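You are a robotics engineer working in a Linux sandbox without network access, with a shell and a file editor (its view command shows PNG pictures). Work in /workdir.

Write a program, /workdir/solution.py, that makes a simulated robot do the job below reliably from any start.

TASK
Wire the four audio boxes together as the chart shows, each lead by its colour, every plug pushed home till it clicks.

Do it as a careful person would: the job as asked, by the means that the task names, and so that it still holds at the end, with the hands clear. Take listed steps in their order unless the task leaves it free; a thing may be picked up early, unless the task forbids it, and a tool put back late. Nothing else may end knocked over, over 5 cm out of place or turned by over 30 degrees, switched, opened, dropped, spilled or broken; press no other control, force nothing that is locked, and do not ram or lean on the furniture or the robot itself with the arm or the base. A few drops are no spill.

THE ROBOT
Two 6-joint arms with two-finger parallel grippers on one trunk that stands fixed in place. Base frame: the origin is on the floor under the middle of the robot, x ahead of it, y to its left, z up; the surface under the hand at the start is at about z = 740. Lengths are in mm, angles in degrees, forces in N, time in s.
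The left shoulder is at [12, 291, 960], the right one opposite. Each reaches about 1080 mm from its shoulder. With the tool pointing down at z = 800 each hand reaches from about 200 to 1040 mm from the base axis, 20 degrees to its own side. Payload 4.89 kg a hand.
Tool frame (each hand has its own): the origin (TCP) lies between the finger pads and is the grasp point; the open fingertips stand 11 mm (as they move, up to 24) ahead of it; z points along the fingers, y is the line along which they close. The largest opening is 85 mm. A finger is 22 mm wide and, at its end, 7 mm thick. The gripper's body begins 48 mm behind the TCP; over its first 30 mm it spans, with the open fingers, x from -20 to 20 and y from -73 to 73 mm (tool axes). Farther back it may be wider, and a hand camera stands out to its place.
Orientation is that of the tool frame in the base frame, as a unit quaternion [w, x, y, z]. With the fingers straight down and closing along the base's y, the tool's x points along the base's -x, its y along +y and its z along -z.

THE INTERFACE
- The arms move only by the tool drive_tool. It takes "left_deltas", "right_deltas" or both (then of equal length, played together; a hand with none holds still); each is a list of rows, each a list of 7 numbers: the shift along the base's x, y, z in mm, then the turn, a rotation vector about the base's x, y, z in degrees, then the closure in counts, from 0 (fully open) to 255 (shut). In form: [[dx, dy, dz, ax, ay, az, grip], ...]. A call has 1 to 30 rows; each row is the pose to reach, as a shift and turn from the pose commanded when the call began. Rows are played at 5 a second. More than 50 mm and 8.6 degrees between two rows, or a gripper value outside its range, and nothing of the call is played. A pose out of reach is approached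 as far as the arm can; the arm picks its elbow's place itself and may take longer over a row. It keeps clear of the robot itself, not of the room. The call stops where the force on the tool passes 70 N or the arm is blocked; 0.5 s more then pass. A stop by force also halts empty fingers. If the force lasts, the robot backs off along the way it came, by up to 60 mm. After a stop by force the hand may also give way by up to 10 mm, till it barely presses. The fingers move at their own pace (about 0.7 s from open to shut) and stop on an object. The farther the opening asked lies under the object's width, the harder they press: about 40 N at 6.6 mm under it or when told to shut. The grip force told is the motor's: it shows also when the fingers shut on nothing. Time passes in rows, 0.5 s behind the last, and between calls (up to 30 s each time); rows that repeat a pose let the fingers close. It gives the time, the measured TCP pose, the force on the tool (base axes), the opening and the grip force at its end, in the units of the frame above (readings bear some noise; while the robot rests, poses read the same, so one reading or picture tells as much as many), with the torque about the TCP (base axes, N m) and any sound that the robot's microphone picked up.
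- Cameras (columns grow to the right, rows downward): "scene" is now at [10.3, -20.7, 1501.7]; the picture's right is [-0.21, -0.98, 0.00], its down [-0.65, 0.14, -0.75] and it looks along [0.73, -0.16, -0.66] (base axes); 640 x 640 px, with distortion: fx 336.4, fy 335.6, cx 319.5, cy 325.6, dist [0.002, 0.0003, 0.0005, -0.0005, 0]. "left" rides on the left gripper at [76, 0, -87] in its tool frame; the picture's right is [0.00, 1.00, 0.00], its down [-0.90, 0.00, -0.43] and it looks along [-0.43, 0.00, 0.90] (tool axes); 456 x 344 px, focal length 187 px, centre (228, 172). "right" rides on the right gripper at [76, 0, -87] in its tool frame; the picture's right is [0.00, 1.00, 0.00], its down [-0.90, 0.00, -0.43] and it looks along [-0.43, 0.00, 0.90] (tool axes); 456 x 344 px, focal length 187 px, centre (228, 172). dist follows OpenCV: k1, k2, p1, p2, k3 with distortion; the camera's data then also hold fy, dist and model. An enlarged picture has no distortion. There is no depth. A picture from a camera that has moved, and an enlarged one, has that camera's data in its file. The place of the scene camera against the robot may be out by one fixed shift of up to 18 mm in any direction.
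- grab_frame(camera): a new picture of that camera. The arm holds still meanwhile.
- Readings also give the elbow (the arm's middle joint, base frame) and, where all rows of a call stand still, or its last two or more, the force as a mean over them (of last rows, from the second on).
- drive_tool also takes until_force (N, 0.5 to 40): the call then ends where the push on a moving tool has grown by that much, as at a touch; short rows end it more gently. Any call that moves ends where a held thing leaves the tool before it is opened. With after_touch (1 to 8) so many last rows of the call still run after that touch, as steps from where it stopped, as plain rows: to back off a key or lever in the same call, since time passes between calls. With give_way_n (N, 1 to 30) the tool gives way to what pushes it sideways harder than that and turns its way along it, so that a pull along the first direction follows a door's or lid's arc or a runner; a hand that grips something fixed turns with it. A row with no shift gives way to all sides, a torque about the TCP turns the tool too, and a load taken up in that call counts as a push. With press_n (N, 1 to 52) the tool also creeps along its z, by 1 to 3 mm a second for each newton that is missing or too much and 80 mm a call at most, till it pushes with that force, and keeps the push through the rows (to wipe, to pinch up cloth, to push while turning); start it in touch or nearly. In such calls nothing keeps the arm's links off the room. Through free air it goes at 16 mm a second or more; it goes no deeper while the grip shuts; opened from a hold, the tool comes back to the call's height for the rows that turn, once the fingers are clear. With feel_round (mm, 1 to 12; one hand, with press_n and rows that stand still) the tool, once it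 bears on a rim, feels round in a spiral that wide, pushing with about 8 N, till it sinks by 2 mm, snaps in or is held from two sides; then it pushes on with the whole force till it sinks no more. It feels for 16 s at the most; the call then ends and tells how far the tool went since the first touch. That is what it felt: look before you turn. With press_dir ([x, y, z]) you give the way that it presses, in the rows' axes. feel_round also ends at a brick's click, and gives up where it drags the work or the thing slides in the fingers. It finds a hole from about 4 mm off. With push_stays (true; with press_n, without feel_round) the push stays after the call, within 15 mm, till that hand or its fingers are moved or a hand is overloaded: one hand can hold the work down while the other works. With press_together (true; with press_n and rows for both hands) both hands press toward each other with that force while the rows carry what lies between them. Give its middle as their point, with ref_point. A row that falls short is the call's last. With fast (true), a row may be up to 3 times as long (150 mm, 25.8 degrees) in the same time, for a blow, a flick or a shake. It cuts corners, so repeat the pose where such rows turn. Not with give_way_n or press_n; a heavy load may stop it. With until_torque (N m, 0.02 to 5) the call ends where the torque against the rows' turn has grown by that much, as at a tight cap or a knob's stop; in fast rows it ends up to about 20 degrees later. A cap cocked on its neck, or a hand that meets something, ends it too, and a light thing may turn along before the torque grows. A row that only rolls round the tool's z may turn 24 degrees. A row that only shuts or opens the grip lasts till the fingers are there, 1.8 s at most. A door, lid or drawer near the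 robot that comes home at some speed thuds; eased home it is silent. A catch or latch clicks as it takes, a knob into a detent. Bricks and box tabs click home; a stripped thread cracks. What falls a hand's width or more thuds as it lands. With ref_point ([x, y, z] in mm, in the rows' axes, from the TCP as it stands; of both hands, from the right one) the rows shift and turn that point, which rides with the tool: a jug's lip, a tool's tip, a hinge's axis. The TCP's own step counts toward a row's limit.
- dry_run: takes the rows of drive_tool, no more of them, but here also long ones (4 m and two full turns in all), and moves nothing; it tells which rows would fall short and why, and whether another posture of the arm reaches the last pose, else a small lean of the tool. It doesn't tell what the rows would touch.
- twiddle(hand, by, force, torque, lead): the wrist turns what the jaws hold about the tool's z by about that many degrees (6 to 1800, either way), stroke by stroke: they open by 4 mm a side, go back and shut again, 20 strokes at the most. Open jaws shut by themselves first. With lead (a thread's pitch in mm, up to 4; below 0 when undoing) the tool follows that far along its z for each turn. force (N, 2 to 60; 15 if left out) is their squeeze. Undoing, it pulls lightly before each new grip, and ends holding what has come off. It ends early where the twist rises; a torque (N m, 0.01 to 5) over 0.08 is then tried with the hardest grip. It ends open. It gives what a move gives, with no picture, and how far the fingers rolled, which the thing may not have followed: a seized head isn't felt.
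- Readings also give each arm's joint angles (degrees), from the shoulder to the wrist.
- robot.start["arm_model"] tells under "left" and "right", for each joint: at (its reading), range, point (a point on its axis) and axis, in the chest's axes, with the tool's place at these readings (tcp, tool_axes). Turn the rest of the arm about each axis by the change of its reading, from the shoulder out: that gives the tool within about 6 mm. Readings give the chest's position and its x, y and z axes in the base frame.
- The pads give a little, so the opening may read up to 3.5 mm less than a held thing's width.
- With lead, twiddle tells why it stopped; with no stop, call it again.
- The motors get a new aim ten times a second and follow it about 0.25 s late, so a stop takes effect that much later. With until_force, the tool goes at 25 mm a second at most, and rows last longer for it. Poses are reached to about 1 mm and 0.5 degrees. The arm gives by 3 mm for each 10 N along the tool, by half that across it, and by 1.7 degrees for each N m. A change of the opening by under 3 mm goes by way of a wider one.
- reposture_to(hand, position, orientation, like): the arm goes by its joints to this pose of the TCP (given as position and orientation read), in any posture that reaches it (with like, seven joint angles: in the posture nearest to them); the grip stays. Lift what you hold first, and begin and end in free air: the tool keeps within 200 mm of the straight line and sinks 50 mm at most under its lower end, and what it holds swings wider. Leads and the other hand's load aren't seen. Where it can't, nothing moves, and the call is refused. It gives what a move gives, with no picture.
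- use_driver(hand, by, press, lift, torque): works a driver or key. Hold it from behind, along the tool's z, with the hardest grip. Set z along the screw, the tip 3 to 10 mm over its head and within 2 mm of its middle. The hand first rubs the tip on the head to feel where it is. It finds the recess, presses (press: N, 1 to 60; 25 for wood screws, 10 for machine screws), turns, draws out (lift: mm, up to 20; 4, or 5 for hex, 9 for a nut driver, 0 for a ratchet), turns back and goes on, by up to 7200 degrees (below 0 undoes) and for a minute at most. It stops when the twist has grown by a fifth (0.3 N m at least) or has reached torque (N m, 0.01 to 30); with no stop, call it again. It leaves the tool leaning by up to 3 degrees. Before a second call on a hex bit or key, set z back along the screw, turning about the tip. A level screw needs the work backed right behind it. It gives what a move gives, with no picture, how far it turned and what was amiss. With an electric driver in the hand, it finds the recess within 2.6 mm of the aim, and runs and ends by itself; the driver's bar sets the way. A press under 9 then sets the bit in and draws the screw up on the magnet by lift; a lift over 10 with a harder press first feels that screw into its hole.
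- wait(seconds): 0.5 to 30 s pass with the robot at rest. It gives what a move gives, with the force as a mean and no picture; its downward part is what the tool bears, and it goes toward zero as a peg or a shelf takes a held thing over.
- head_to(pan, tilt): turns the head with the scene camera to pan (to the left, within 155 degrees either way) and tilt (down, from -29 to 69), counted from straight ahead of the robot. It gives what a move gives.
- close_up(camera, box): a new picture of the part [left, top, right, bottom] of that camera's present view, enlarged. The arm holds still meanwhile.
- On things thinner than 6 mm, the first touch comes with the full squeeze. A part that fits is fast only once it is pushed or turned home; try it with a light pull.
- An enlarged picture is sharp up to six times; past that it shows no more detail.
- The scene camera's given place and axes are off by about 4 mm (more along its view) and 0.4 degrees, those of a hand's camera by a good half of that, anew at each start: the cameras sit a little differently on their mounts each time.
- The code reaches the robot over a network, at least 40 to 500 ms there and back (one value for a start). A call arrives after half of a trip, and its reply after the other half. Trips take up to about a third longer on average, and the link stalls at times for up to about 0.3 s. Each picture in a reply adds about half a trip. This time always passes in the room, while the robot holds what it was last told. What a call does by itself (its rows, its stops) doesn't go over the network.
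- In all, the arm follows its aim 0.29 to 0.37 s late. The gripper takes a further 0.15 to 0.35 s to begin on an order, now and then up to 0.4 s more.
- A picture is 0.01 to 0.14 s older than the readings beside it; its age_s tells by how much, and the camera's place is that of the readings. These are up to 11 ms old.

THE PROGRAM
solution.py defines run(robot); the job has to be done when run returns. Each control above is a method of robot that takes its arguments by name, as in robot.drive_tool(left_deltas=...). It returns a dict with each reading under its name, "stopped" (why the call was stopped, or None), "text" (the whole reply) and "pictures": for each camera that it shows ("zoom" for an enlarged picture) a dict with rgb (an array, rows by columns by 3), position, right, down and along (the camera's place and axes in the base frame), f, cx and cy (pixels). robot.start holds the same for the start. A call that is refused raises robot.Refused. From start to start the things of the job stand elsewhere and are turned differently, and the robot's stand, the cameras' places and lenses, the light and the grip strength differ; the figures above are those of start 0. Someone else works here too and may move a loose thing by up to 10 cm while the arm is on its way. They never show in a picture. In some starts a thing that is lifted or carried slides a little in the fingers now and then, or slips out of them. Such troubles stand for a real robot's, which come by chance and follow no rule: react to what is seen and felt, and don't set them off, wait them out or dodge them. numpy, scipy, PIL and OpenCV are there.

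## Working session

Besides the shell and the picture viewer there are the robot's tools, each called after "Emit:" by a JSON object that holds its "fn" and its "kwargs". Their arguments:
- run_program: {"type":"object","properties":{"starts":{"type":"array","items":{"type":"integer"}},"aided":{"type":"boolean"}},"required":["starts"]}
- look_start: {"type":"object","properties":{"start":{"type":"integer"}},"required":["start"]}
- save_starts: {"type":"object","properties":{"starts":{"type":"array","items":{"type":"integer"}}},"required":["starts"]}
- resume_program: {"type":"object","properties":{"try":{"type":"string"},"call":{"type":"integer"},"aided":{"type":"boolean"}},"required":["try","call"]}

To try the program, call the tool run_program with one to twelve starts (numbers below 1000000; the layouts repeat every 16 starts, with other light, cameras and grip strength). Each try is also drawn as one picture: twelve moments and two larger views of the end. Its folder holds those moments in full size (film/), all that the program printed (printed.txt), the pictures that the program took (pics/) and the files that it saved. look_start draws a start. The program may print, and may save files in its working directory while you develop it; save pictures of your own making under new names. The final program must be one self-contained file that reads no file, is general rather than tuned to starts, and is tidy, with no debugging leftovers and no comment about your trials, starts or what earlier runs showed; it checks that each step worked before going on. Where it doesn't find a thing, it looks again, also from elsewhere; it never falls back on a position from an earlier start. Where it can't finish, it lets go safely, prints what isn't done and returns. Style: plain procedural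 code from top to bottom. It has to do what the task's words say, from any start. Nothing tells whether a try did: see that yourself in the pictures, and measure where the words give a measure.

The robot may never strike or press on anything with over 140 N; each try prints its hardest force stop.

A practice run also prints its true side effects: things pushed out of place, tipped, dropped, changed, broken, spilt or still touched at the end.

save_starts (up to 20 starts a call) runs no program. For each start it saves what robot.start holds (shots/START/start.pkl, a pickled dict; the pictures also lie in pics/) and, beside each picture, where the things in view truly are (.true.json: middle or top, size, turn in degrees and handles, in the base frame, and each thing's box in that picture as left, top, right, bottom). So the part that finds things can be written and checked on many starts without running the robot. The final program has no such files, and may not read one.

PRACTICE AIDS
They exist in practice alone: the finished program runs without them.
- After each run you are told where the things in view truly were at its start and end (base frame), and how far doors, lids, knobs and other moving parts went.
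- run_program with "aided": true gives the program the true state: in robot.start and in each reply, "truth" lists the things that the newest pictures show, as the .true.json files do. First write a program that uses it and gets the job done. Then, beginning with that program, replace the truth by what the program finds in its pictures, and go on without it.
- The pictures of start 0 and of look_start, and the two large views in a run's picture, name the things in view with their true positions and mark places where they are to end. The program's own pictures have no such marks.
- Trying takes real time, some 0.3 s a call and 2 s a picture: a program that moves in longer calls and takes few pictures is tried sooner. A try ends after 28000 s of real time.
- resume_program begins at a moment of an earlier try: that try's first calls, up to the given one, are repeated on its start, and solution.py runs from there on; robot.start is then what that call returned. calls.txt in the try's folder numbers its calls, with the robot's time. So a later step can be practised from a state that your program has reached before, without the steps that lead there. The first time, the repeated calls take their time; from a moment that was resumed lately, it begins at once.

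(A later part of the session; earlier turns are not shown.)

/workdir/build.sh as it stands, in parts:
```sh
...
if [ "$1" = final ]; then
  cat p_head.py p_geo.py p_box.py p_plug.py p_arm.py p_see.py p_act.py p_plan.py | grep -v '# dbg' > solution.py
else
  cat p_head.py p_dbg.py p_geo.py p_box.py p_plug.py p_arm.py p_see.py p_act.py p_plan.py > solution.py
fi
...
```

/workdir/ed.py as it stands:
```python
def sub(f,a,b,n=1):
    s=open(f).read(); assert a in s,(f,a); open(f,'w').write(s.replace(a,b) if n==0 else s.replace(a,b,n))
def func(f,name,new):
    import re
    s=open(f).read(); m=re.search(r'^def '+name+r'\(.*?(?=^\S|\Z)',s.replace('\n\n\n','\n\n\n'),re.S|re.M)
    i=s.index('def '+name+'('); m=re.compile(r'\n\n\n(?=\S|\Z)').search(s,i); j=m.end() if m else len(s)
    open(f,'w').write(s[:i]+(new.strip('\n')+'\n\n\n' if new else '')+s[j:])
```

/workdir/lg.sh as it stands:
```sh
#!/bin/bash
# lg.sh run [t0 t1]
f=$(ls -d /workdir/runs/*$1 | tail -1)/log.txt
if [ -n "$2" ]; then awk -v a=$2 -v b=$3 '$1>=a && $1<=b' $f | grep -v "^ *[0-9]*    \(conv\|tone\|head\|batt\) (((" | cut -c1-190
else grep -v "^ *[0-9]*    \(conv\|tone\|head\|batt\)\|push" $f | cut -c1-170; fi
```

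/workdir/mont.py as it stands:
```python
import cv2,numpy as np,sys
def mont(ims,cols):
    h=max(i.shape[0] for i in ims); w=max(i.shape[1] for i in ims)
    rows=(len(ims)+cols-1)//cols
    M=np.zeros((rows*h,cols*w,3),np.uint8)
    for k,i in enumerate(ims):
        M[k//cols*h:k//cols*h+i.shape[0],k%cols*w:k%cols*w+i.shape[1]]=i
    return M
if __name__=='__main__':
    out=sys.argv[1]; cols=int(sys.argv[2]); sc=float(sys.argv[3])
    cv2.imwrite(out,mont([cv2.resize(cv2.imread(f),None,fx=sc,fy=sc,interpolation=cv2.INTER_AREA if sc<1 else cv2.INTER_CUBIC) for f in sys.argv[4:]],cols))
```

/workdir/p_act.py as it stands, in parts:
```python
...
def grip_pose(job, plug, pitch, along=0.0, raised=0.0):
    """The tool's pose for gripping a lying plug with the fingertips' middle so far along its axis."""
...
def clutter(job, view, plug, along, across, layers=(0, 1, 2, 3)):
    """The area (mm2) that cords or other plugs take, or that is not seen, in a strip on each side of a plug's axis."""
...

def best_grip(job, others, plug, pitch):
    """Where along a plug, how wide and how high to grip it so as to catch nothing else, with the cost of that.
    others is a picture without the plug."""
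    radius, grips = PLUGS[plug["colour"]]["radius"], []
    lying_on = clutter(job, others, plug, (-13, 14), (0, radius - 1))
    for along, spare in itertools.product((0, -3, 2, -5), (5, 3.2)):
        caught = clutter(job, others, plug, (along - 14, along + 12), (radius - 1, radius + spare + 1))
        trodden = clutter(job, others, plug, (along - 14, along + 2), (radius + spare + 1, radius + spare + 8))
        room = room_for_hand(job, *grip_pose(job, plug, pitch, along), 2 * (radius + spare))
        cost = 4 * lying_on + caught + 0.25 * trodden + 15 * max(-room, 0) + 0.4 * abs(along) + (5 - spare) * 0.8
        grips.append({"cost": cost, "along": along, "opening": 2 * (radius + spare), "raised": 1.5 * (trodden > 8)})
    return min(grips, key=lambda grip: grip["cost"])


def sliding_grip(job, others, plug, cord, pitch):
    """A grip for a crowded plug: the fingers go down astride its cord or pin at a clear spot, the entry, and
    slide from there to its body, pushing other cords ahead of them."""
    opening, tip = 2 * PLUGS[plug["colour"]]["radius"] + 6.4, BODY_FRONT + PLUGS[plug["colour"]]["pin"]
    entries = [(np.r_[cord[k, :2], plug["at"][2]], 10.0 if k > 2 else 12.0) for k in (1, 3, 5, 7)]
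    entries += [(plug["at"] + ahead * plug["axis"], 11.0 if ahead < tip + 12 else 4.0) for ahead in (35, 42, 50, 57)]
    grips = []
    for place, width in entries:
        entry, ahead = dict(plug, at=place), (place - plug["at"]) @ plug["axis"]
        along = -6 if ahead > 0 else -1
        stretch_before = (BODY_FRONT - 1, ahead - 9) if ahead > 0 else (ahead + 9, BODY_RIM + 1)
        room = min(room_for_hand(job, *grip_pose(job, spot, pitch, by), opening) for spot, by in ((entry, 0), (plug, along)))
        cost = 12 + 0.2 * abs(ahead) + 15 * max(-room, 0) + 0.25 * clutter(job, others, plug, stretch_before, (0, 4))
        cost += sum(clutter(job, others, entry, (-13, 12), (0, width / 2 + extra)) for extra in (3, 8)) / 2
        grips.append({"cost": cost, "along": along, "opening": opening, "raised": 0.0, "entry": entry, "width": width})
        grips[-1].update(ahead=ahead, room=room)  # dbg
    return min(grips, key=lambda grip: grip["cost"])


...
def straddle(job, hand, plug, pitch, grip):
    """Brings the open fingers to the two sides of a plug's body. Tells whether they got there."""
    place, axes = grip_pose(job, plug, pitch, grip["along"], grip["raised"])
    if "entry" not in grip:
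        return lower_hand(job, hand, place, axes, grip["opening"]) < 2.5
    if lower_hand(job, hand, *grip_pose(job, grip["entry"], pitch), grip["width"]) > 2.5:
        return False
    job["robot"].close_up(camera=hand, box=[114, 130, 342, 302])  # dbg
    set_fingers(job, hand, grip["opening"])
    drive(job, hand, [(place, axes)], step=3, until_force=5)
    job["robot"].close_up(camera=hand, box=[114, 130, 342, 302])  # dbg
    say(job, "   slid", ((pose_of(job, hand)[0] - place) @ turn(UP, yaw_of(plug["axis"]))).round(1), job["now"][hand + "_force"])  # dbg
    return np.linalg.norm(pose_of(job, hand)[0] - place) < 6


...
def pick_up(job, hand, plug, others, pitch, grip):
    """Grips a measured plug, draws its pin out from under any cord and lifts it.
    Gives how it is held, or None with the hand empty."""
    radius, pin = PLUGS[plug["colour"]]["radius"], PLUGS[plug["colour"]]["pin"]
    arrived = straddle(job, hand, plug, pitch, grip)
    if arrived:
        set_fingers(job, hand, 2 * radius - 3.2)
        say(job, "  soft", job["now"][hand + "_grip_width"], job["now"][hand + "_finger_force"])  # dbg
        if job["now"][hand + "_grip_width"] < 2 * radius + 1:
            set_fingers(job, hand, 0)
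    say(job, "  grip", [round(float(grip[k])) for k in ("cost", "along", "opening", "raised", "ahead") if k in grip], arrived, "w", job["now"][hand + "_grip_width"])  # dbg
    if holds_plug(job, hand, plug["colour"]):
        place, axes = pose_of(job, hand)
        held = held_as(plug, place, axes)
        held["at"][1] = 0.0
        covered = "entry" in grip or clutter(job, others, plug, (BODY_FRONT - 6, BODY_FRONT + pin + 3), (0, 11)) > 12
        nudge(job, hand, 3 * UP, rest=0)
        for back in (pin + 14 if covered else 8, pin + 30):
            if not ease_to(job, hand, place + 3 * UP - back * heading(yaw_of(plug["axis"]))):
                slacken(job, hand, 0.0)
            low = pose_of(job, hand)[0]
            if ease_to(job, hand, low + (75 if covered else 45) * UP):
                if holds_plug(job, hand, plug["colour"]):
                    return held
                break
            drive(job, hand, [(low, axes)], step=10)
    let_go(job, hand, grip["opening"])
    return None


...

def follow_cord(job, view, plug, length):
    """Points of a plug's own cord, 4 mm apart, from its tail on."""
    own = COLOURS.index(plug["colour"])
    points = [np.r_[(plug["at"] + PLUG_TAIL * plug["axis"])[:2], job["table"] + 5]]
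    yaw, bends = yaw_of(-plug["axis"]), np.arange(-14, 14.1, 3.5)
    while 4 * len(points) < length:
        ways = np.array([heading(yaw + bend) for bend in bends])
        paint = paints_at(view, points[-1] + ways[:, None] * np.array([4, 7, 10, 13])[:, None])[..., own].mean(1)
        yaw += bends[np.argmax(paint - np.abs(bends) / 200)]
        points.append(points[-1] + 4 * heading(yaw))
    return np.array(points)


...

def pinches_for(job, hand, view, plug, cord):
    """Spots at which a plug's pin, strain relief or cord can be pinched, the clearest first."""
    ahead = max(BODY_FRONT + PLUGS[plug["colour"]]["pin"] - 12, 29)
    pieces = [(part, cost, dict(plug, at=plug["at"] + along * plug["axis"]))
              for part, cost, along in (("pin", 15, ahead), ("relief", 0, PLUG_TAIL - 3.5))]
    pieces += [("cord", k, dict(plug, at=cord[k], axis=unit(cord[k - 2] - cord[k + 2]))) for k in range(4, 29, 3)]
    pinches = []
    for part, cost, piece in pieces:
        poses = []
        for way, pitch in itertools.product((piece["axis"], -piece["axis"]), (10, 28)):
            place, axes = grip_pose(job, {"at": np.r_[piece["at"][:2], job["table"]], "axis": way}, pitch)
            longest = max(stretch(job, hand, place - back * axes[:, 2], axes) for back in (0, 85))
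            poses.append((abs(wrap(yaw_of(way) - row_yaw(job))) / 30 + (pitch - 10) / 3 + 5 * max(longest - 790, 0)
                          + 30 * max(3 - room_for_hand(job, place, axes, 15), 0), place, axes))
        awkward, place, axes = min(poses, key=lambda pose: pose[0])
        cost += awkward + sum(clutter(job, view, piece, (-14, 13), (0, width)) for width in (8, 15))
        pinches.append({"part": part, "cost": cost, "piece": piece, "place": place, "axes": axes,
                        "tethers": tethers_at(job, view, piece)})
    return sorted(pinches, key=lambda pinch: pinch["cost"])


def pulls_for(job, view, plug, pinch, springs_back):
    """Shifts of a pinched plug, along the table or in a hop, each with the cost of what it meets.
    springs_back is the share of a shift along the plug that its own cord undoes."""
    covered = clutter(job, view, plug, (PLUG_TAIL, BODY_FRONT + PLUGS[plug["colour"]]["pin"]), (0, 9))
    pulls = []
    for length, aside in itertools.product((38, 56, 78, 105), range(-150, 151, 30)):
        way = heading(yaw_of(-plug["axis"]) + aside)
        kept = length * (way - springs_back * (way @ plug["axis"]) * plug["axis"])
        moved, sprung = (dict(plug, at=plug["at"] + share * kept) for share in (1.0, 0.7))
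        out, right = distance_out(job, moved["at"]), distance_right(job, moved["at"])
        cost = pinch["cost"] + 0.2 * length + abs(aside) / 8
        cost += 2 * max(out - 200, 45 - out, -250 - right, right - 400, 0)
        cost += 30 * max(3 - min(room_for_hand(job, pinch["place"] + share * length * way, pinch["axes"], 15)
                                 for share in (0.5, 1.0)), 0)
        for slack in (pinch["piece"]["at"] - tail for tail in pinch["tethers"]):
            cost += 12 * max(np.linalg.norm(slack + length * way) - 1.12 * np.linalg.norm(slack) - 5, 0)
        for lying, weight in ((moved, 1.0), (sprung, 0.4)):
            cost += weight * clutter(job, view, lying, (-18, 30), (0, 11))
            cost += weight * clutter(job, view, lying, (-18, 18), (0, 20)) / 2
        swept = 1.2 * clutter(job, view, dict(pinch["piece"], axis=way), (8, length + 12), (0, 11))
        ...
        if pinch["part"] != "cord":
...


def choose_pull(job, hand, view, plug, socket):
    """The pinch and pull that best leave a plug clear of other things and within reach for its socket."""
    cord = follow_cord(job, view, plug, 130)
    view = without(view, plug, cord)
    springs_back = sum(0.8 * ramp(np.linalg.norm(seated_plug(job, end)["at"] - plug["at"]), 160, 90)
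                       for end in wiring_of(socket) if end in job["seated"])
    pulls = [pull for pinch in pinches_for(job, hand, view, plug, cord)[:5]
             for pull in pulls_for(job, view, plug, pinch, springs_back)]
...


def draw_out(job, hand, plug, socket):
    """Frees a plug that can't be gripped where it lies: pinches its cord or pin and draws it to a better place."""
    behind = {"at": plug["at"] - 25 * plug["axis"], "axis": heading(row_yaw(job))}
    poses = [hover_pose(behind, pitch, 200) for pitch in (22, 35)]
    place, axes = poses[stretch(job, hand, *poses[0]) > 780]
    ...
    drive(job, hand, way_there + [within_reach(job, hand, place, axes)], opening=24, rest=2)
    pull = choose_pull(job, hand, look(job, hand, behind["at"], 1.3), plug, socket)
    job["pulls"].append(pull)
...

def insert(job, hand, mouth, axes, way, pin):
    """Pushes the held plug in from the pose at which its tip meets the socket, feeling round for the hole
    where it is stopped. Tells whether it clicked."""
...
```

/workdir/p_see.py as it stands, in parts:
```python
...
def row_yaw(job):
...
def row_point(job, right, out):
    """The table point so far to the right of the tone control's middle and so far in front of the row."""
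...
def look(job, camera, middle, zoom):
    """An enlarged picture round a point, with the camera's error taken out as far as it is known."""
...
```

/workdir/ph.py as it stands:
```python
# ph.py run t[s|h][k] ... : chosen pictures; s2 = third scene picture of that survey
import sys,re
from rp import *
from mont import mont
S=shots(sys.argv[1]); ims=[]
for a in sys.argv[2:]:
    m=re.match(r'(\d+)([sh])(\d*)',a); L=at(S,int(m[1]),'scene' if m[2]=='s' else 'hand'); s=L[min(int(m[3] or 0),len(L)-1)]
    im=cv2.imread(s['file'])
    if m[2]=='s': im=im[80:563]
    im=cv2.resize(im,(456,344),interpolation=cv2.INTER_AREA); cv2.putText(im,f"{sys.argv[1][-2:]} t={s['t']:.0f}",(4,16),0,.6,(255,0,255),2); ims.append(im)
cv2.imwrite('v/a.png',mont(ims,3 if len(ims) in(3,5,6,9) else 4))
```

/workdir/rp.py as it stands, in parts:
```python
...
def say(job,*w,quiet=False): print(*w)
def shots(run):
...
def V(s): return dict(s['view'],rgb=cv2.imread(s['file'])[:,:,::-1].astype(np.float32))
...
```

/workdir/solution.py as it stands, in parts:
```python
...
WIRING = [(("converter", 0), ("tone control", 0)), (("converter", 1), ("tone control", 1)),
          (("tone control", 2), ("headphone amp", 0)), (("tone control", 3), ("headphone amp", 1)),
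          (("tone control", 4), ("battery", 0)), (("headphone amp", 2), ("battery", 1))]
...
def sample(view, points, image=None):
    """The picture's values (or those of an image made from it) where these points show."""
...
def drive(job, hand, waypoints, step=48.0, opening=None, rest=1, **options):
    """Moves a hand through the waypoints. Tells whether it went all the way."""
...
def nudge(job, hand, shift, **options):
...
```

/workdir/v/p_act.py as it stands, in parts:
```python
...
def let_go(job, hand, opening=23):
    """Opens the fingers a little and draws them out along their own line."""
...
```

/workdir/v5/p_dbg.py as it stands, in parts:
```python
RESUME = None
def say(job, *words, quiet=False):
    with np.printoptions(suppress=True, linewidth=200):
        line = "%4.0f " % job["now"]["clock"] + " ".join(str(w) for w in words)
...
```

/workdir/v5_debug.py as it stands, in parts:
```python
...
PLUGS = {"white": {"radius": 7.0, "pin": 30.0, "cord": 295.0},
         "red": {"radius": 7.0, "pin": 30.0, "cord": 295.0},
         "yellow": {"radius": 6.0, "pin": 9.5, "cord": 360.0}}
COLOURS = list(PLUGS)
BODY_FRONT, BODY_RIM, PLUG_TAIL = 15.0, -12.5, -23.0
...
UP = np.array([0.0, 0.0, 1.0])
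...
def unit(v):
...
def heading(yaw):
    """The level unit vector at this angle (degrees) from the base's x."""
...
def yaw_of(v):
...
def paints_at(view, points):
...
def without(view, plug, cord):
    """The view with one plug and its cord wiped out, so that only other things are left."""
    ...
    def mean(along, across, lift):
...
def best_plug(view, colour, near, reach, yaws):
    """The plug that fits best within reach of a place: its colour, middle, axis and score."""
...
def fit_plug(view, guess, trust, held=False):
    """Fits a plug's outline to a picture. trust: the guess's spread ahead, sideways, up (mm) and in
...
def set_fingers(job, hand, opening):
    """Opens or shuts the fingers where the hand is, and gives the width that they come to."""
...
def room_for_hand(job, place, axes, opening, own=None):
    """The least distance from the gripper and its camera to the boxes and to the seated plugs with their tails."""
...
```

View /workdir/v/a.png

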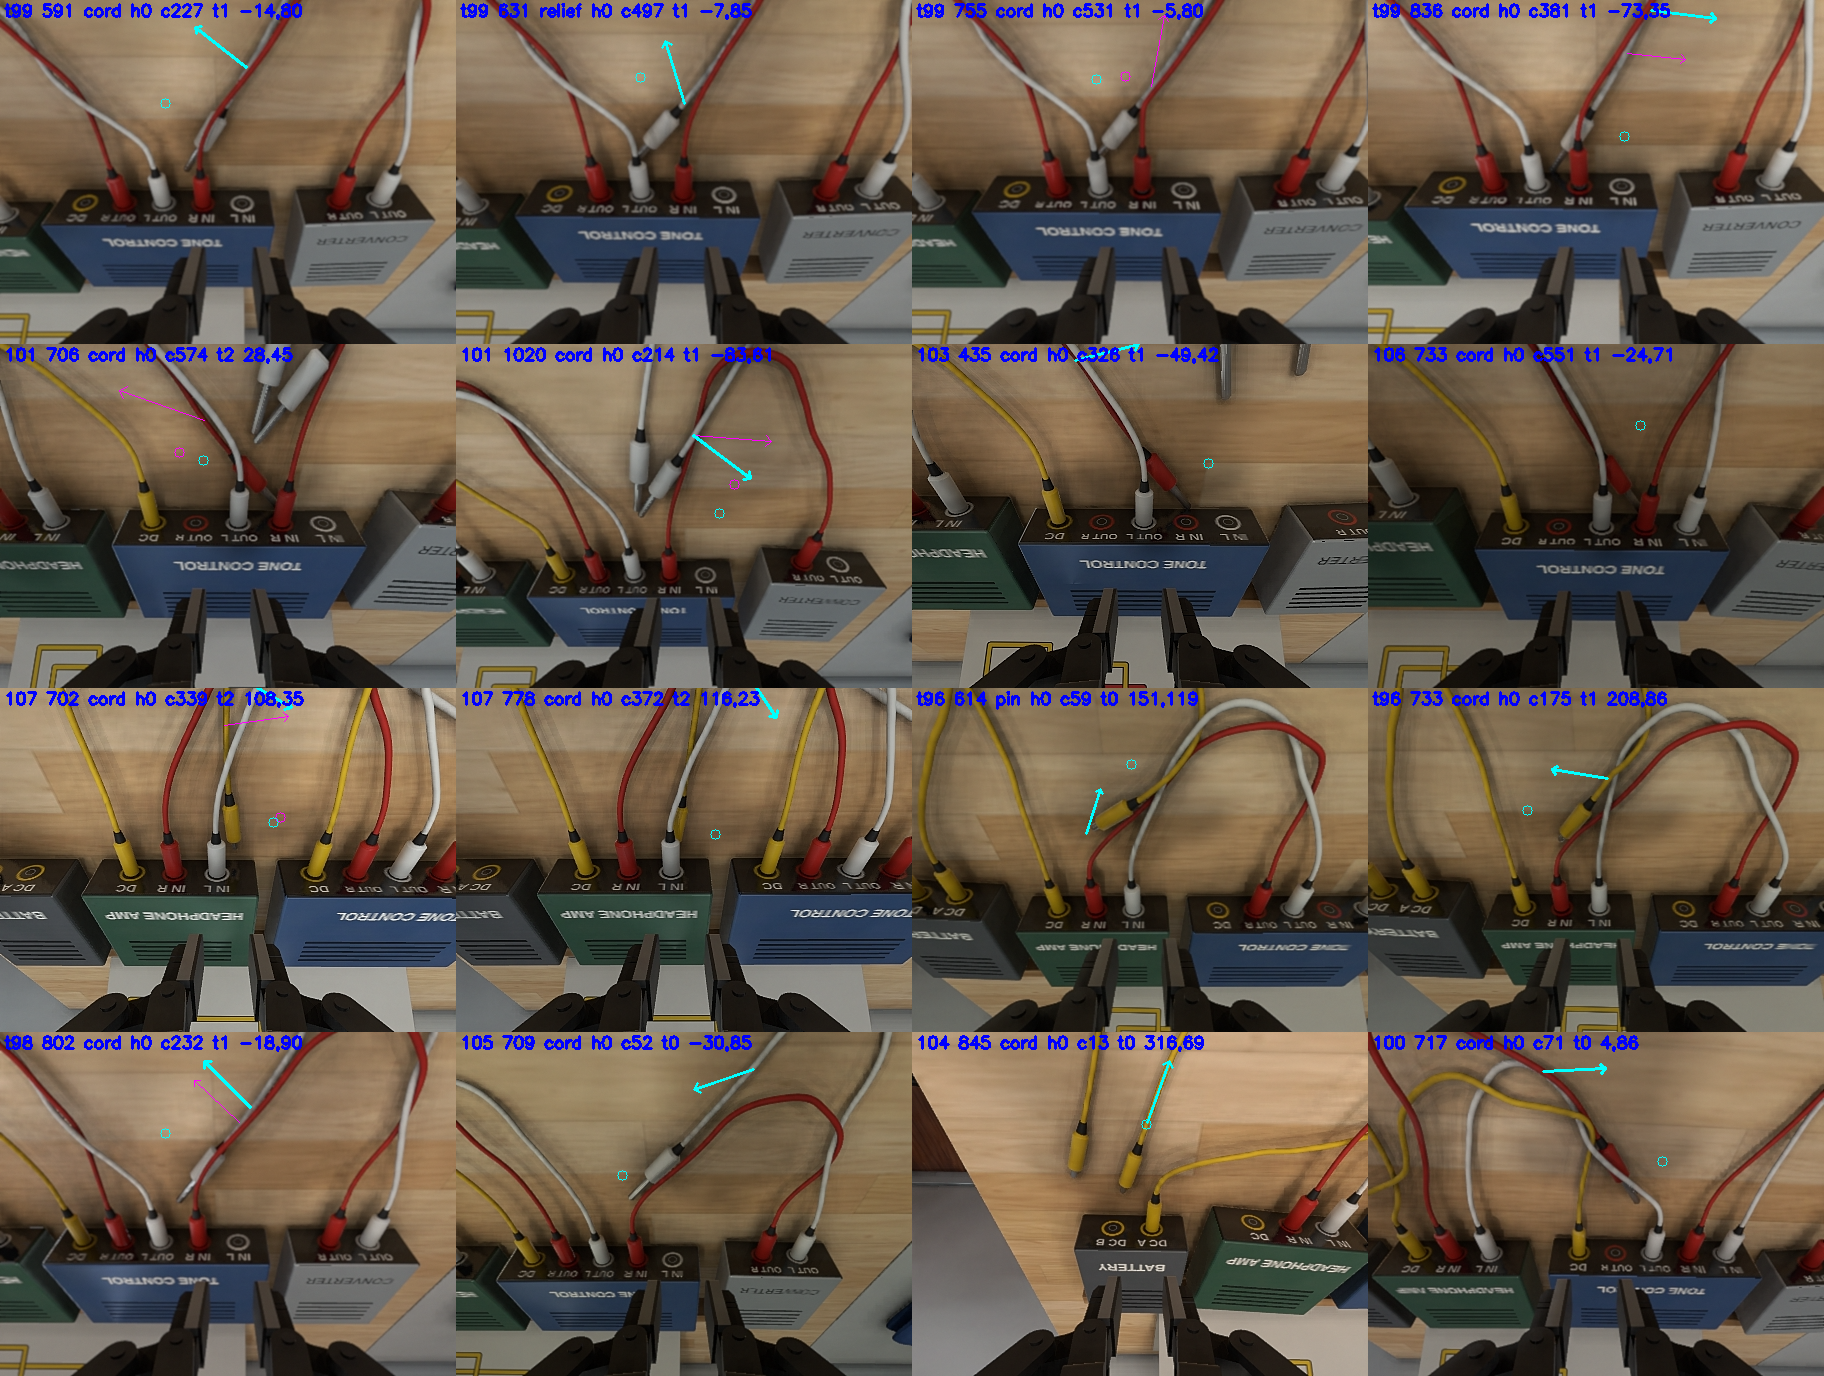

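```bash
cd /workdir && ./lg.sh 028_start96 600 960 | grep -v "ends\|survey\|stop\|push" | cut -c1-120; python ph.py 028_start96 623h 663h 703h 742h 780h 818h 857h 895h; grep -h -A2 "look" runs/020*/log.txt runs/028*/log.txt | grep -A1 -E "z (9|1[0-9]|2[0-9])\.[0-9]" | grep -v "^--" | cut -c1-110 | paste - - | awk '{$1="";print}' | cut -c1-150 | head -50
```

```text
 601   home True [ 0.3 -0.4 -0.4] 10
 614    tone (([-0., -0., -0.]), ([0.4, 1. , 0.1, 0.2, 1. ]))
 614    head (([ 0. , -0.1, -0. ]), ([0.2, 0.4, 0.6]))
 614    conv (([-0. , -0.2, -0. ]), ([0.4, 1. ]))
 614    batt (([-0.4,  0.2, -0.3]), ([0.6, 0.6]))
 614 yellow s,d,yaw 165 84 -67 -> ('tone control', 4) ['right', 22, 0, 622, 5]
 623   look [-2.1  0.6 -0.3] z 5.7 dyaw 11 tilt -7 sc 1.62 fit 0.98
 623   blocked False 107 11
 635    touch [-0.   1.3  3.5]
 640   draw pin 0 68 29 to 151 119 short 3.7 w 0.3
 654    tone (([-0., -0., -0.]), ([0.4, 1. , 0.1, 0.2, 1. ]))
 654    head (([ 0., -0., -0.]), ([0.2, 0.5, 0.6]))
 654    conv (([ 0. ,  0.1, -0. ]), ([0.4, 1. ]))
 654    batt (([-0.,  0., -0.]), ([0.6, 0.6]))
 654 yellow s,d,yaw 158 86 -60 -> ('tone control', 4) ['right', 22, 0, 615, 6]
 663   look [-1.3  0.4  0.5] z 6.5 dyaw 5 tilt -4 sc 1.88 fit 0.98
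 663   crowded 101 slide 89 35 room 1
 663   blocked False 89 13
 675    touch [1.5 0.8 3.3]
 680   draw cord 0 205 39 to 197 84 short 3.4 w 3.8
 694    tone (([ 0.,  0., -0.]), ([0.4, 1. , 0.1, 0.2, 1. ]))
 694    head (([0., 0., 0.]), ([0.1, 0.5, 0.6]))
 694    conv (([-0. , -0.1, -0. ]), ([0.4, 1. ]))
 694    batt (([ 0.,  0., -0.]), ([0.6, 0.6]))
 694 yellow s,d,yaw 175 73 -58 -> ('tone control', 4) ['right', 35, 0, 645, 0]
 703   look [-2.2  2.1  1.8] z 7.8 dyaw 9 tilt -8 sc 1.62 fit 0.86
 703   crowded 112 slide 94 -50 room 10
 703   blocked False 94 10
 714    touch [1.1 0.2 4.8]
 719   draw relief 0 196 26 to 200 105 short 4.8 w 3.0
 733    tone (([-0., -0.,  0.]), ([0.4, 1. , 0.1, 0.3, 1. ]))
 733    head (([-0.1, -0. ,  0.1]), ([0.4, 0.5, 0.6]))
 733    conv (([ 0., -0.,  0.]), ([0.4, 1. ]))
 733    batt (([-0., -0.,  0.]), ([0.6, 0.6]))
 733 yellow s,d,yaw 172 78 -41 -> ('tone control', 4) ['right', 22, 0, 593, 3]
 742   look [-0.4  0.7  0.8] z 6.8 dyaw 2 tilt -3 sc 1.83 fit 0.86
 742   crowded 91 slide 88 -27 room 7
 742   blocked False 88 7
 757   draw cord 0 214 39 to 208 86 short 0.8 w 3.6
 771    tone (([0. , 0.1, 0. ]), ([0.4, 1. , 0.1, 0.2, 1. ]))
 771    head (([-0. ,  0.1,  0. ]), ([0.4, 0.5, 0.6]))
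 771    conv (([ 0. ,  0.1, -0. ]), ([0.4, 1. ]))
 771    batt (([-0. ,  0.1, -0. ]), ([0.6, 0.6]))
 771 yellow s,d,yaw 175 75 -47 -> ('tone control', 4) ['right', 35, 0, 611, 4]
 779   look [-1.4  1.6  0.6] z 6.6 dyaw 7 tilt -5 sc 1.6 fit 0.76
 779   crowded 110 slide 73 -43 room 11
 779   blocked False 73 11
 790    touch [ 1.4 -0.6  3.3]
 796   draw relief 0 288 27 to 172 109 short 3.1 w 3.2
 809    tone (([-0., -0., -0.]), ([0.4, 1. , 0.1, 0.2, 1. ]))
 809    head (([ 0., -0.,  0.]), ([0.4, 0.4, 0.6]))
 809    conv (([ 0. , -0.1, -0. ]), ([0.4, 1. ]))
 809    batt (([-0.,  0., -0.]), ([0.6, 0.6]))
 809 yellow s,d,yaw 158 93 -40 -> ('tone control', 4) ['right', 22, 0, 593, 7]
 818   look [-0.5 -0.2 -0.3] z 5.7 dyaw 1 tilt 0 sc 1.9 fit 0.98
 818   crowded 85 slide 77 -35 room 21
 818   blocked False 77 21
 829    touch [-0.1  0.4  2.6]
 834   draw cord 0 276 39 to 172 129 short 2.6 w 3.2
 848    tone (([0., 0., 0.]), ([0.4, 1. , 0.1, 0.3, 1. ]))
 848    head (([ 0. , -0.1, -0. ]), ([0.4, 0.5, 0.6]))
 848    conv (([-0.1, -0.1,  0. ]), ([0.4, 1. ]))
 848    batt (([ 0. , -0.1,  0. ]), ([0.6, 0.6]))
 848 yellow s,d,yaw 159 94 -47 -> ('tone control', 4) ['right', 22, 0, 593, 7]
 856   look [-0.1  0.8  1.3] z 7.3 dyaw 3 tilt -4 sc 1.86 fit 1.0
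 856   crowded 94 slide 84 42 room 2
 856   blocked False 84 23
 872   draw pin 0 319 29 to 145 148 short -0.6 w 5.6
 886    tone (([-0. ,  0.1, -0. ]), ([0.4, 1. , 0.1, 0.3, 1. ]))
 886    head (([0., 0., 0.]), ([0.4, 0.5, 0.6]))
 886    conv (([ 0.1,  0.1, -0. ]), ([0.4, 1. ]))
 886    batt (([ 0.,  0., -0.]), ([0.6, 0.6]))
 886 yellow s,d,yaw 156 95 -45 -> ('tone control', 4) ['right', 22, 0, 593, 7]
 894   look [-1.2  1.   1.6] z 7.6 dyaw 2 tilt -4 sc 1.86 fit 0.88
 894   crowded 66 slide 65 -35 room 22
 894   blocked False 65 22
 911   draw relief 0 243 26 to 193 86 short 0.6 w 5.4
 925    tone (([ 0., -0.,  0.]), ([0.4, 1. , 0.1, 0.2, 1. ]))
 925    head (([ 0. , -0. , -0.1]), ([0.2, 0.5, 0.6]))
 925    conv (([ 0. , -0.1,  0. ]), ([0.4, 1. ]))
 925    batt (([0., 0., 0.]), ([0.6, 0.6]))
 925 yellow s,d,yaw 193 80 -53 -> ('tone control', 4) ['right', 22, 0, 593, 6]
 934   look [-0.9  0.9  0.5] z 6.5 dyaw 4 tilt -4 sc 1.82 fit 1.0
 941   soft 11.0 6.3
 943   grip [2, 0, 18, 0] True w 11.0
 956   box (([ 0.8, -0.3, -0.1]), ([0. , 0. , 0.1, 0. , 0.3]))
 956   held [-0.2  0.3 -1.2] [ 3. -0.  6.] 1.0 1
 960   in 1.9 [-1.7, 1.7, 1.0]
 look [-1.7 1.2 2. ] z 9.0 dyaw 6 tilt -6 sc 1.91 fit 1.0 1163 blocked True 1 1
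```

View /workdir/v/a.png

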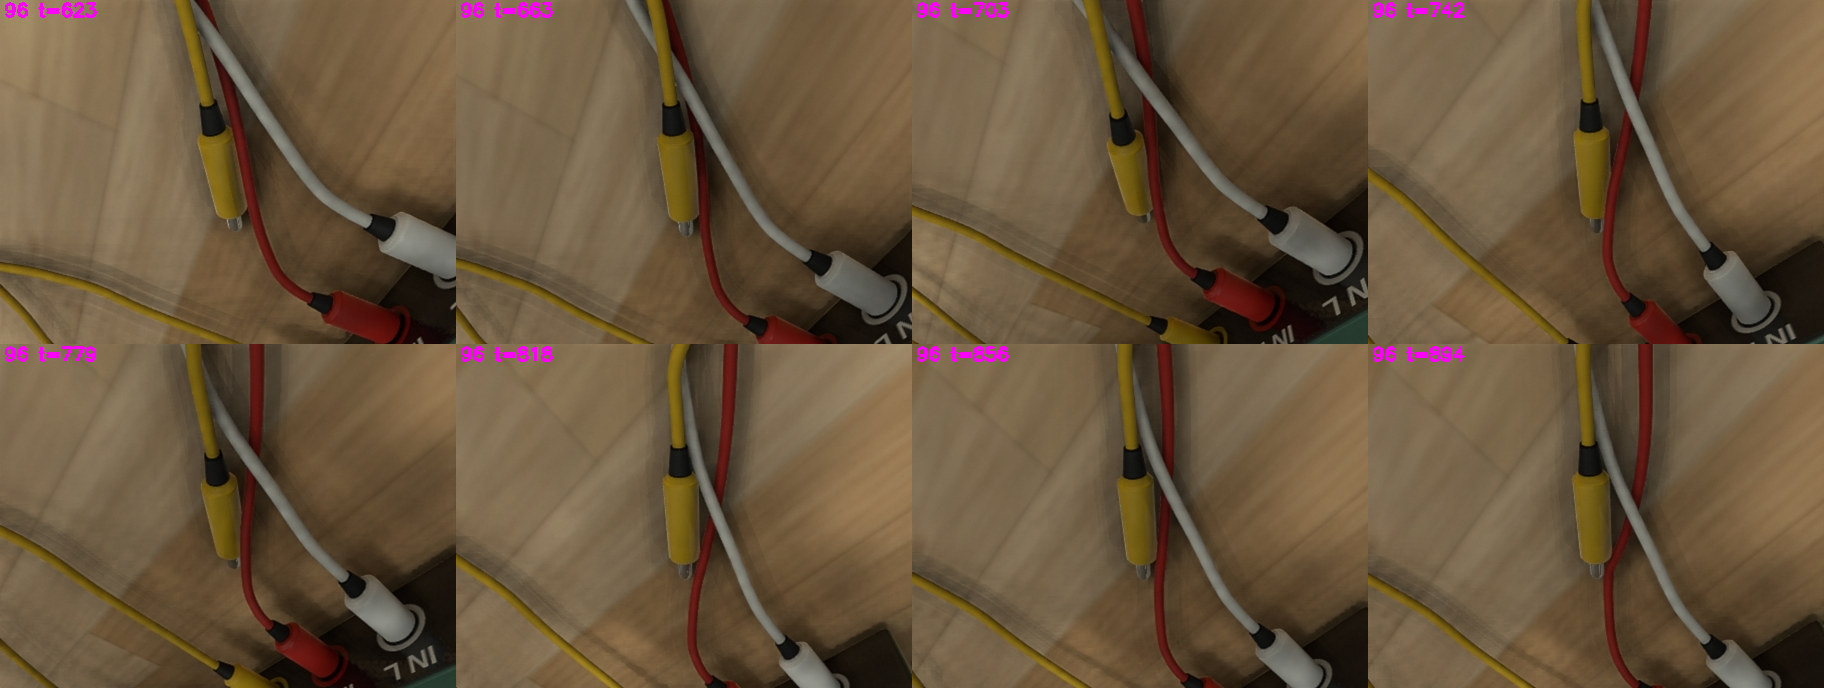

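```bash
cd /workdir && cat > e6.py <<'EOF'
from ed import *
func('p_act.py','best_grip','''def best_grip(job, others, plug, pitch):
    """Where along a plug, how wide and how high to grip it so as to catch nothing else, with the cost of that.
    A finger may pass tight along one flank and tread down a cord there. others is a picture without the plug."""
    radius, left, grips = PLUGS[plug["colour"]]["radius"], heading(yaw_of(plug["axis"]) + 90), []

    def beside(side, along, near, far):
        strip = dict(plug, at=plug["at"] + side * (radius + (near + far) / 2) * left)
        return clutter(job, others, strip, along, (0.25, (far - near) / 2))

    lying_on = clutter(job, others, plug, (-13, 14), (0, radius - 1))
    for along, gaps in itertools.product((0, -3, 2, -5), ((5, 5), (3.2, 3.2), (0.7, 3.5), (3.5, 0.7))):
        caught = trodden = 0.0
        for side, gap in zip((1, -1), gaps):
            edge = gap + 1 if gap > 1 else 0.0
            caught += beside(side, (along - 14, along + 12), -1, edge)
            trodden += beside(side, (along - 14, along + 2), edge, gap + 8) * (0.25 if gap > 1 else 0.1)
        opening, aside = 2 * radius + sum(gaps), (gaps[0] - gaps[1]) / 2 * left
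        room = room_for_hand(job, *grip_pose(job, dict(plug, at=plug["at"] + aside), pitch, along), opening)
        cost = 4 * lying_on + caught + trodden + 15 * max(-room, 0) + 0.4 * abs(along) + 0.4 * (5 - min(gaps)) ** 2
        grips.append({"cost": cost, "along": along, "aside": aside, "opening": opening, "raised": 1.5 * (trodden > 2)})
    return min(grips, key=lambda grip: grip["cost"])
''')
sub('p_act.py','''        grips.append({"cost": cost, "along": along, "opening": opening, "raised": 0.0, "entry": entry, "width": width})''',
'''        grips.append({"cost": cost, "along": along, "aside": 0.0, "opening": opening, "raised": 0.0,
                      "entry": entry, "width": width})''')
sub('p_act.py','''    place, axes = grip_pose(job, plug, pitch, grip["along"], grip["raised"])
''','''    place, axes = grip_pose(job, dict(plug, at=plug["at"] + grip["aside"]), pitch, grip["along"], grip["raised"])
''')
sub('p_act.py','''        set_fingers(job, hand, 2 * radius - 3.2)
''','''        grip["opening"] < 2 * radius + 5 and (say(job, "  tight", job["now"][hand + "_grip_width"], job["now"][hand + "_force"]), job["robot"].close_up(camera=hand, box=[114, 130, 342, 302]))  # dbg
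        set_fingers(job, hand, 2 * radius - 3.2)
''')
sub('p_act.py','''    behind = {"at": plug["at"] - 25 * plug["axis"], "axis": heading(row_yaw(job))}
''','''    ahead = heading(row_yaw(job))
    behind = {"at": plug["at"] - 35 * (plug["axis"] + ahead), "axis": ahead}
''')
sub('p_act.py','''look(job, hand, behind["at"], 1.3), plug, socket)''','''look(job, hand, behind["at"], 1.25), plug, socket)''')
sub('p_act.py','''    pieces += [("cord", k, dict(plug, at=cord[k], axis=unit(cord[k - 2] - cord[k + 2]))) for k in range(4, 29, 3)]
''','''    pieces += [("cord", k, dict(plug, at=cord[k], axis=unit(cord[k - 2] - cord[k + 2])))
               for k in range(4, len(cord) - 2, 3)]
''')
func('p_act.py','follow_cord','''def follow_cord(job, view, plug, length):
    """Points of a plug's own cord, 4 mm apart, from its tail on."""
    own = COLOURS.index(plug["colour"])
    points = [np.r_[(plug["at"] + PLUG_TAIL * plug["axis"])[:2], job["table"] + 5]]
    yaw, bends = yaw_of(-plug["axis"]), np.arange(-14, 14.1, 3.5)
    while 4 * len(points) < length:
        ways = np.array([heading(yaw + bend) for bend in bends])
        paints = paints_at(view, points[-1] + ways[:, None] * np.array([4, 7, 10, 13])[:, None]).mean(1)
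        yaw += bends[np.argmax(paints[:, own] + 0.3 * paints[:, :3].sum(1) - np.abs(bends) / 200)]
        points.append(points[-1] + 4 * heading(yaw))
    return np.array(points)
''')
sub('p_act.py','''    cord = follow_cord(job, view, plug, 130)
    view = without(view, plug, cord)
''','''    cord = follow_cord(job, view, plug, 130)
    unseen = 1 - ndimage.uniform_filter1d(paints_at(view, cord)[:, COLOURS.index(plug["colour"])], 5)
    view = without(view, plug, cord)
''')
sub('p_act.py','pinches_for(job, hand, view, plug, cord)[:5]','pinches_for(job, hand, view, plug, cord, unseen)[:5]')
sub('p_act.py','''def pinches_for(job, hand, view, plug, cord):
    """Spots at which a plug's pin, strain relief or cord can be pinched, the clearest first."""''','''def pinches_for(job, hand, view, plug, cord, unseen):
    """Spots at which a plug's pin, strain relief or cord can be pinched, the clearest first.
    unseen tells for each point of the cord how little of it shows."""''')
sub('p_act.py','("cord", k, dict(plug, at=cord[k]','("cord", k * (1 + 12 * unseen[k] ** 2), dict(plug, at=cord[k]')
sub('p_act.py','cost += 12 * max(np.linalg.norm(slack','cost += 10 * max(np.linalg.norm(slack')
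EOF
python e6.py; ./build.sh; cat > t25.py <<'EOF'
# blocked looks of runs: the grip that the present code would choose
import re,sys
from rp import *
from mont import mont
ims=[]
for run in sorted(glob.glob('runs/'+sys.argv[1]+'*')):
    S=shots(run[5:]); txt=open(run+'/log.txt').read(); out=[]; last=None
    G=list(re.finditer(r'(\d+) (\w+) s,d,yaw (-?\d+) (-?\d+) (-?\d+) -> \(\'(.*?)\', (\d)\) \[\'(\w+)\', (\d+)',txt))
    for m,n in zip(G,G[1:]+[None]):
        seg=txt[m.end():n.start() if n else None]; b=re.search(r'(\d+)   blocked False (\d+)',seg)
        if not b: continue
        s=[x for x in S if x['cam']!='scene' and x['t']<int(b[1])+0.6][-1]; job=s['job']; v=V(s)
        near=row_point(job,int(m[3]),int(m[4]))+PLUGS[m[2]]['radius']*UP
        p=best_plug(v,m[2],near,8,row_yaw(job)+int(m[5])+np.arange(-30,31,7.5)); f=fit_plug(v,p,np.array([3,3,1.5,8,4])); p=f if f['fit']>.45 else p
        sight=p['at']-v['p']; p['at']=v['p']+sight*(near[2]-v['p'][2])/sight[2]; p['axis']=heading(yaw_of(p['axis']))
        g=best_grip(job,without(v,p,follow_cord(job,v,p,50)),p,int(m[9])); tight=g['opening']<2*PLUGS[m[2]]['radius']+5
        out.append(f"{m[1]}:{b[2]}>{g['cost']:.0f}{'T'*tight}")
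        if tight and g['cost']<70:
            im=cv2.imread(s['file'])[60:300,128:328].copy(); cv2.putText(im,f"{run[-2:]} {m[1]} {b[2]}>{g['cost']:.0f} a{g['along']}",(2,14),0,.5,(255,0,255),2); ims.append(im)
    print(run[-3:],' '.join(out))
cv2.imwrite('v/b%s.png'%sys.argv[1],mont(ims,9))
EOF
python t25.py 028 > x.txt & python t25.py 020 > y.txt; wait; cat x.txt y.txt; python -c "
import cv2,numpy as np
a,b=cv2.imread('v/b028.png'),cv2.imread('v/b020.png'); w=max(a.shape[1],b.shape[1]); cv2.imwrite('v/a.png',np.vstack([np.pad(x,((0,0),(0,w-x.shape[1]),(0,0))) for x in (a,b)]))"
```

```text
100 448:39>27T 717:471>469
101 512:341>314T 706:547>520T 748:228>449T 790:225>443T 832:236>465T 874:232>467T 917:224>464T 1020:91>31T
102 
103 435:527>500T 477:92>70T 517:83>74T 786:383>380
104 139:22>12T 544:112>77T 845:137>116T
105 709:262>235T 752:48>15T
106 733:551>530T 777:271>549T 821:267>511T
107 397:264>244T 500:459>453T 541:40>14T 702:229>198T 740:317>470 778:309>250T 816:313>282T 855:331>412T 891:308>490 931:243>211T 1029:188>188
t96 457:160>107T 614:107>15T 654:89>16T 694:94>24T 733:88>32T 771:73>36T 809:77>18T 848:84>16T 886:65>16T
t97 331:40>15T
t98 511:68>16T 802:414>414 847:34>15T
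t99 591:240>208T 631:211>172T 673:139>128T 714:198>149T 755:205>148T 796:231>177T 836:280>440T 877:220>310T
t80 
t81 
t82 
t83 
t85 
t86 
t87 
t88 
t90 
t91 
t94 
t95 Traceback (most recent call last):
  File "/workdir/t25.py", line 21, in <module>
    cv2.imwrite('v/b%s.png'%sys.argv[1],mont(ims,9))
                                        ~~~~^^^^^^^
  File "/workdir/mont.py", line 3, in mont
    h=max(i.shape[0] for i in ims); w=max(i.shape[1] for i in ims)
ValueError: max() iterable argument is empty
[ WARN:0@0.034] global loadsave.cpp:275 findDecoder imread_('v/b020.png'): can't open/read file: check file path/integrity
Traceback (most recent call last):
  File "<string>", line 3, in <module>
    a,b=cv2.imread('v/b028.png'),cv2.imread('v/b020.png'); w=max(a.shape[1],b.shape[1]); cv2.imwrite('v/a.png',np.vstack([np.pad(x,((0,0),(0,w-x.shape[1]),(0,0))) for x in (a,b)]))
                                                                            ^^^^^^^
AttributeError: 'NoneType' object has no attribute 'shape'
```

View /workdir/v/a.png

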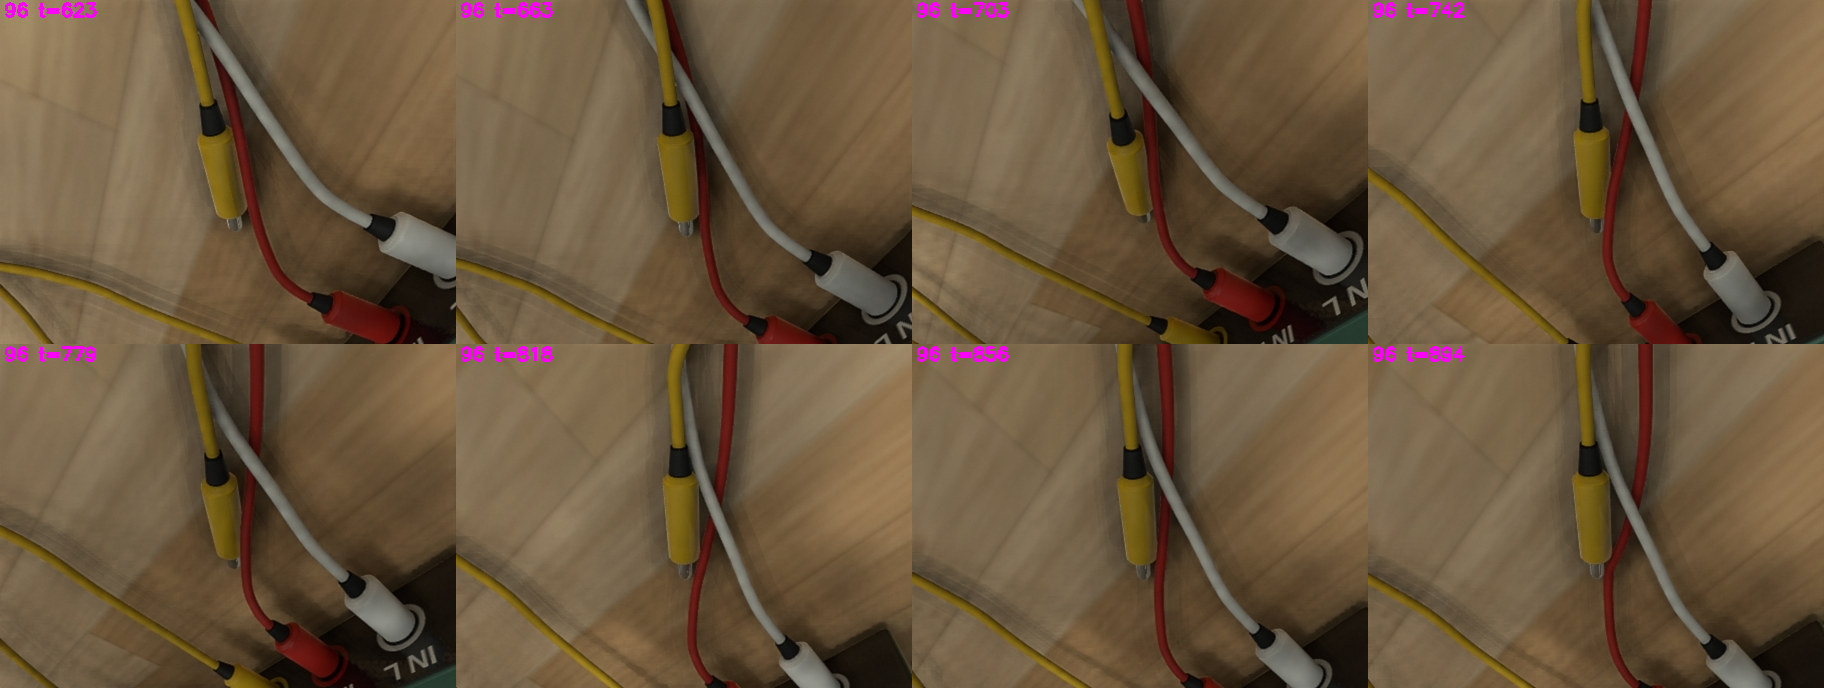

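View /workdir/v/b028.png

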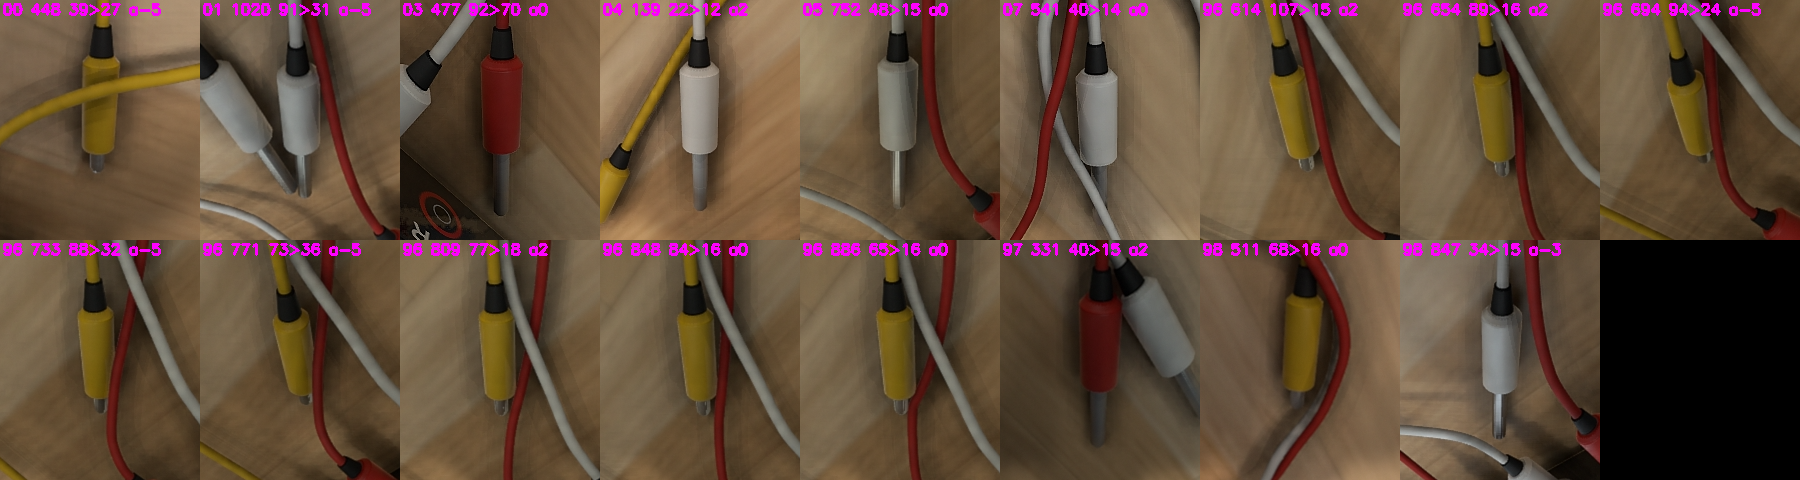

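```bash
cd /workdir && cat > e7.py <<'EOF'
from ed import *
sub('p_act.py','''    lying_on = clutter(job, others, plug, (-13, 14), (0, radius - 1))
    for along, gaps''','''    lying_on = clutter(job, others, plug, (-13, 14), (0, radius - 1))
    lying_on += min(beside(side, (-13, 14), 1, 4) for side in (1, -1)) / 2
    for along, gaps''')
sub('p_act.py','''        insert(job, hand, mouth, axes, way, pin)
''','''        if SHORT and socket in SHORT and drive(job, hand, [(mouth - 7 * way, axes, 5), (mouth + (pin - 2.5 - 3 * (pin > 15)) * way, axes)], step=2.2, until_force=14) and not job["clicked"]:  # dbg
            SHORT.remove(socket); say(job, "  left short", socket); job["seated"].add(socket); nudge(job, hand, np.array(job["now"][hand + "_force"]) / 7); let_go(job, hand); return True  # dbg
        insert(job, hand, mouth, axes, way, pin)
''')
sub('p_act.py','''        if SHORT and socket''','''        job["clicked"] = False  # dbg
        if SHORT and socket''')
sub('p_dbg.py','RESUME = None\n','RESUME = None\nSHORT = []\n')
EOF
python e7.py; python t25.py 028 | cut -c1-150; ./build.sh; python - <<'EOF'
s=open('/workdir/solution.py').read()
s=s.replace('SHORT = []\n','import random\nSHORT = random.SystemRandom().sample([s for p in WIRING for s in p], 2)\n')
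open('/workdir/solution.py','w').write(s)
EOF
python -c "import solution; print(solution.SHORT)"
```

```text
100 448:39>50T 717:471>469
101 512:341>332T 706:547>521T 748:228>490T 790:225>486T 832:236>503T 874:232>510T 917:224>504T 1020:91>60T
102 
103 435:527>500T 477:92>70T 517:83>74T 786:383>380
104 139:22>12T 544:112>77T 845:137>116T
105 709:262>235T 752:48>15T
106 733:551>530T 777:271>549T 821:267>514T
107 397:264>270T 500:459>453T 541:40>14T 702:229>198T 740:317>470 778:309>250T 816:313>282T 855:331>412T 891:308>490 931:243>211T 1029:188>206
t96 457:160>107T 614:107>15T 654:89>16T 694:94>24T 733:88>32T 771:73>36T 809:77>18T 848:84>16T 886:65>16T
t97 331:40>15T
t98 511:68>16T 802:414>414 847:34>15T
t99 591:240>208T 631:211>172T 673:139>128T 714:198>149T 755:205>148T 796:231>177T 836:280>456T 877:220>310T
[('tone control', 3), ('tone control', 2)]
```

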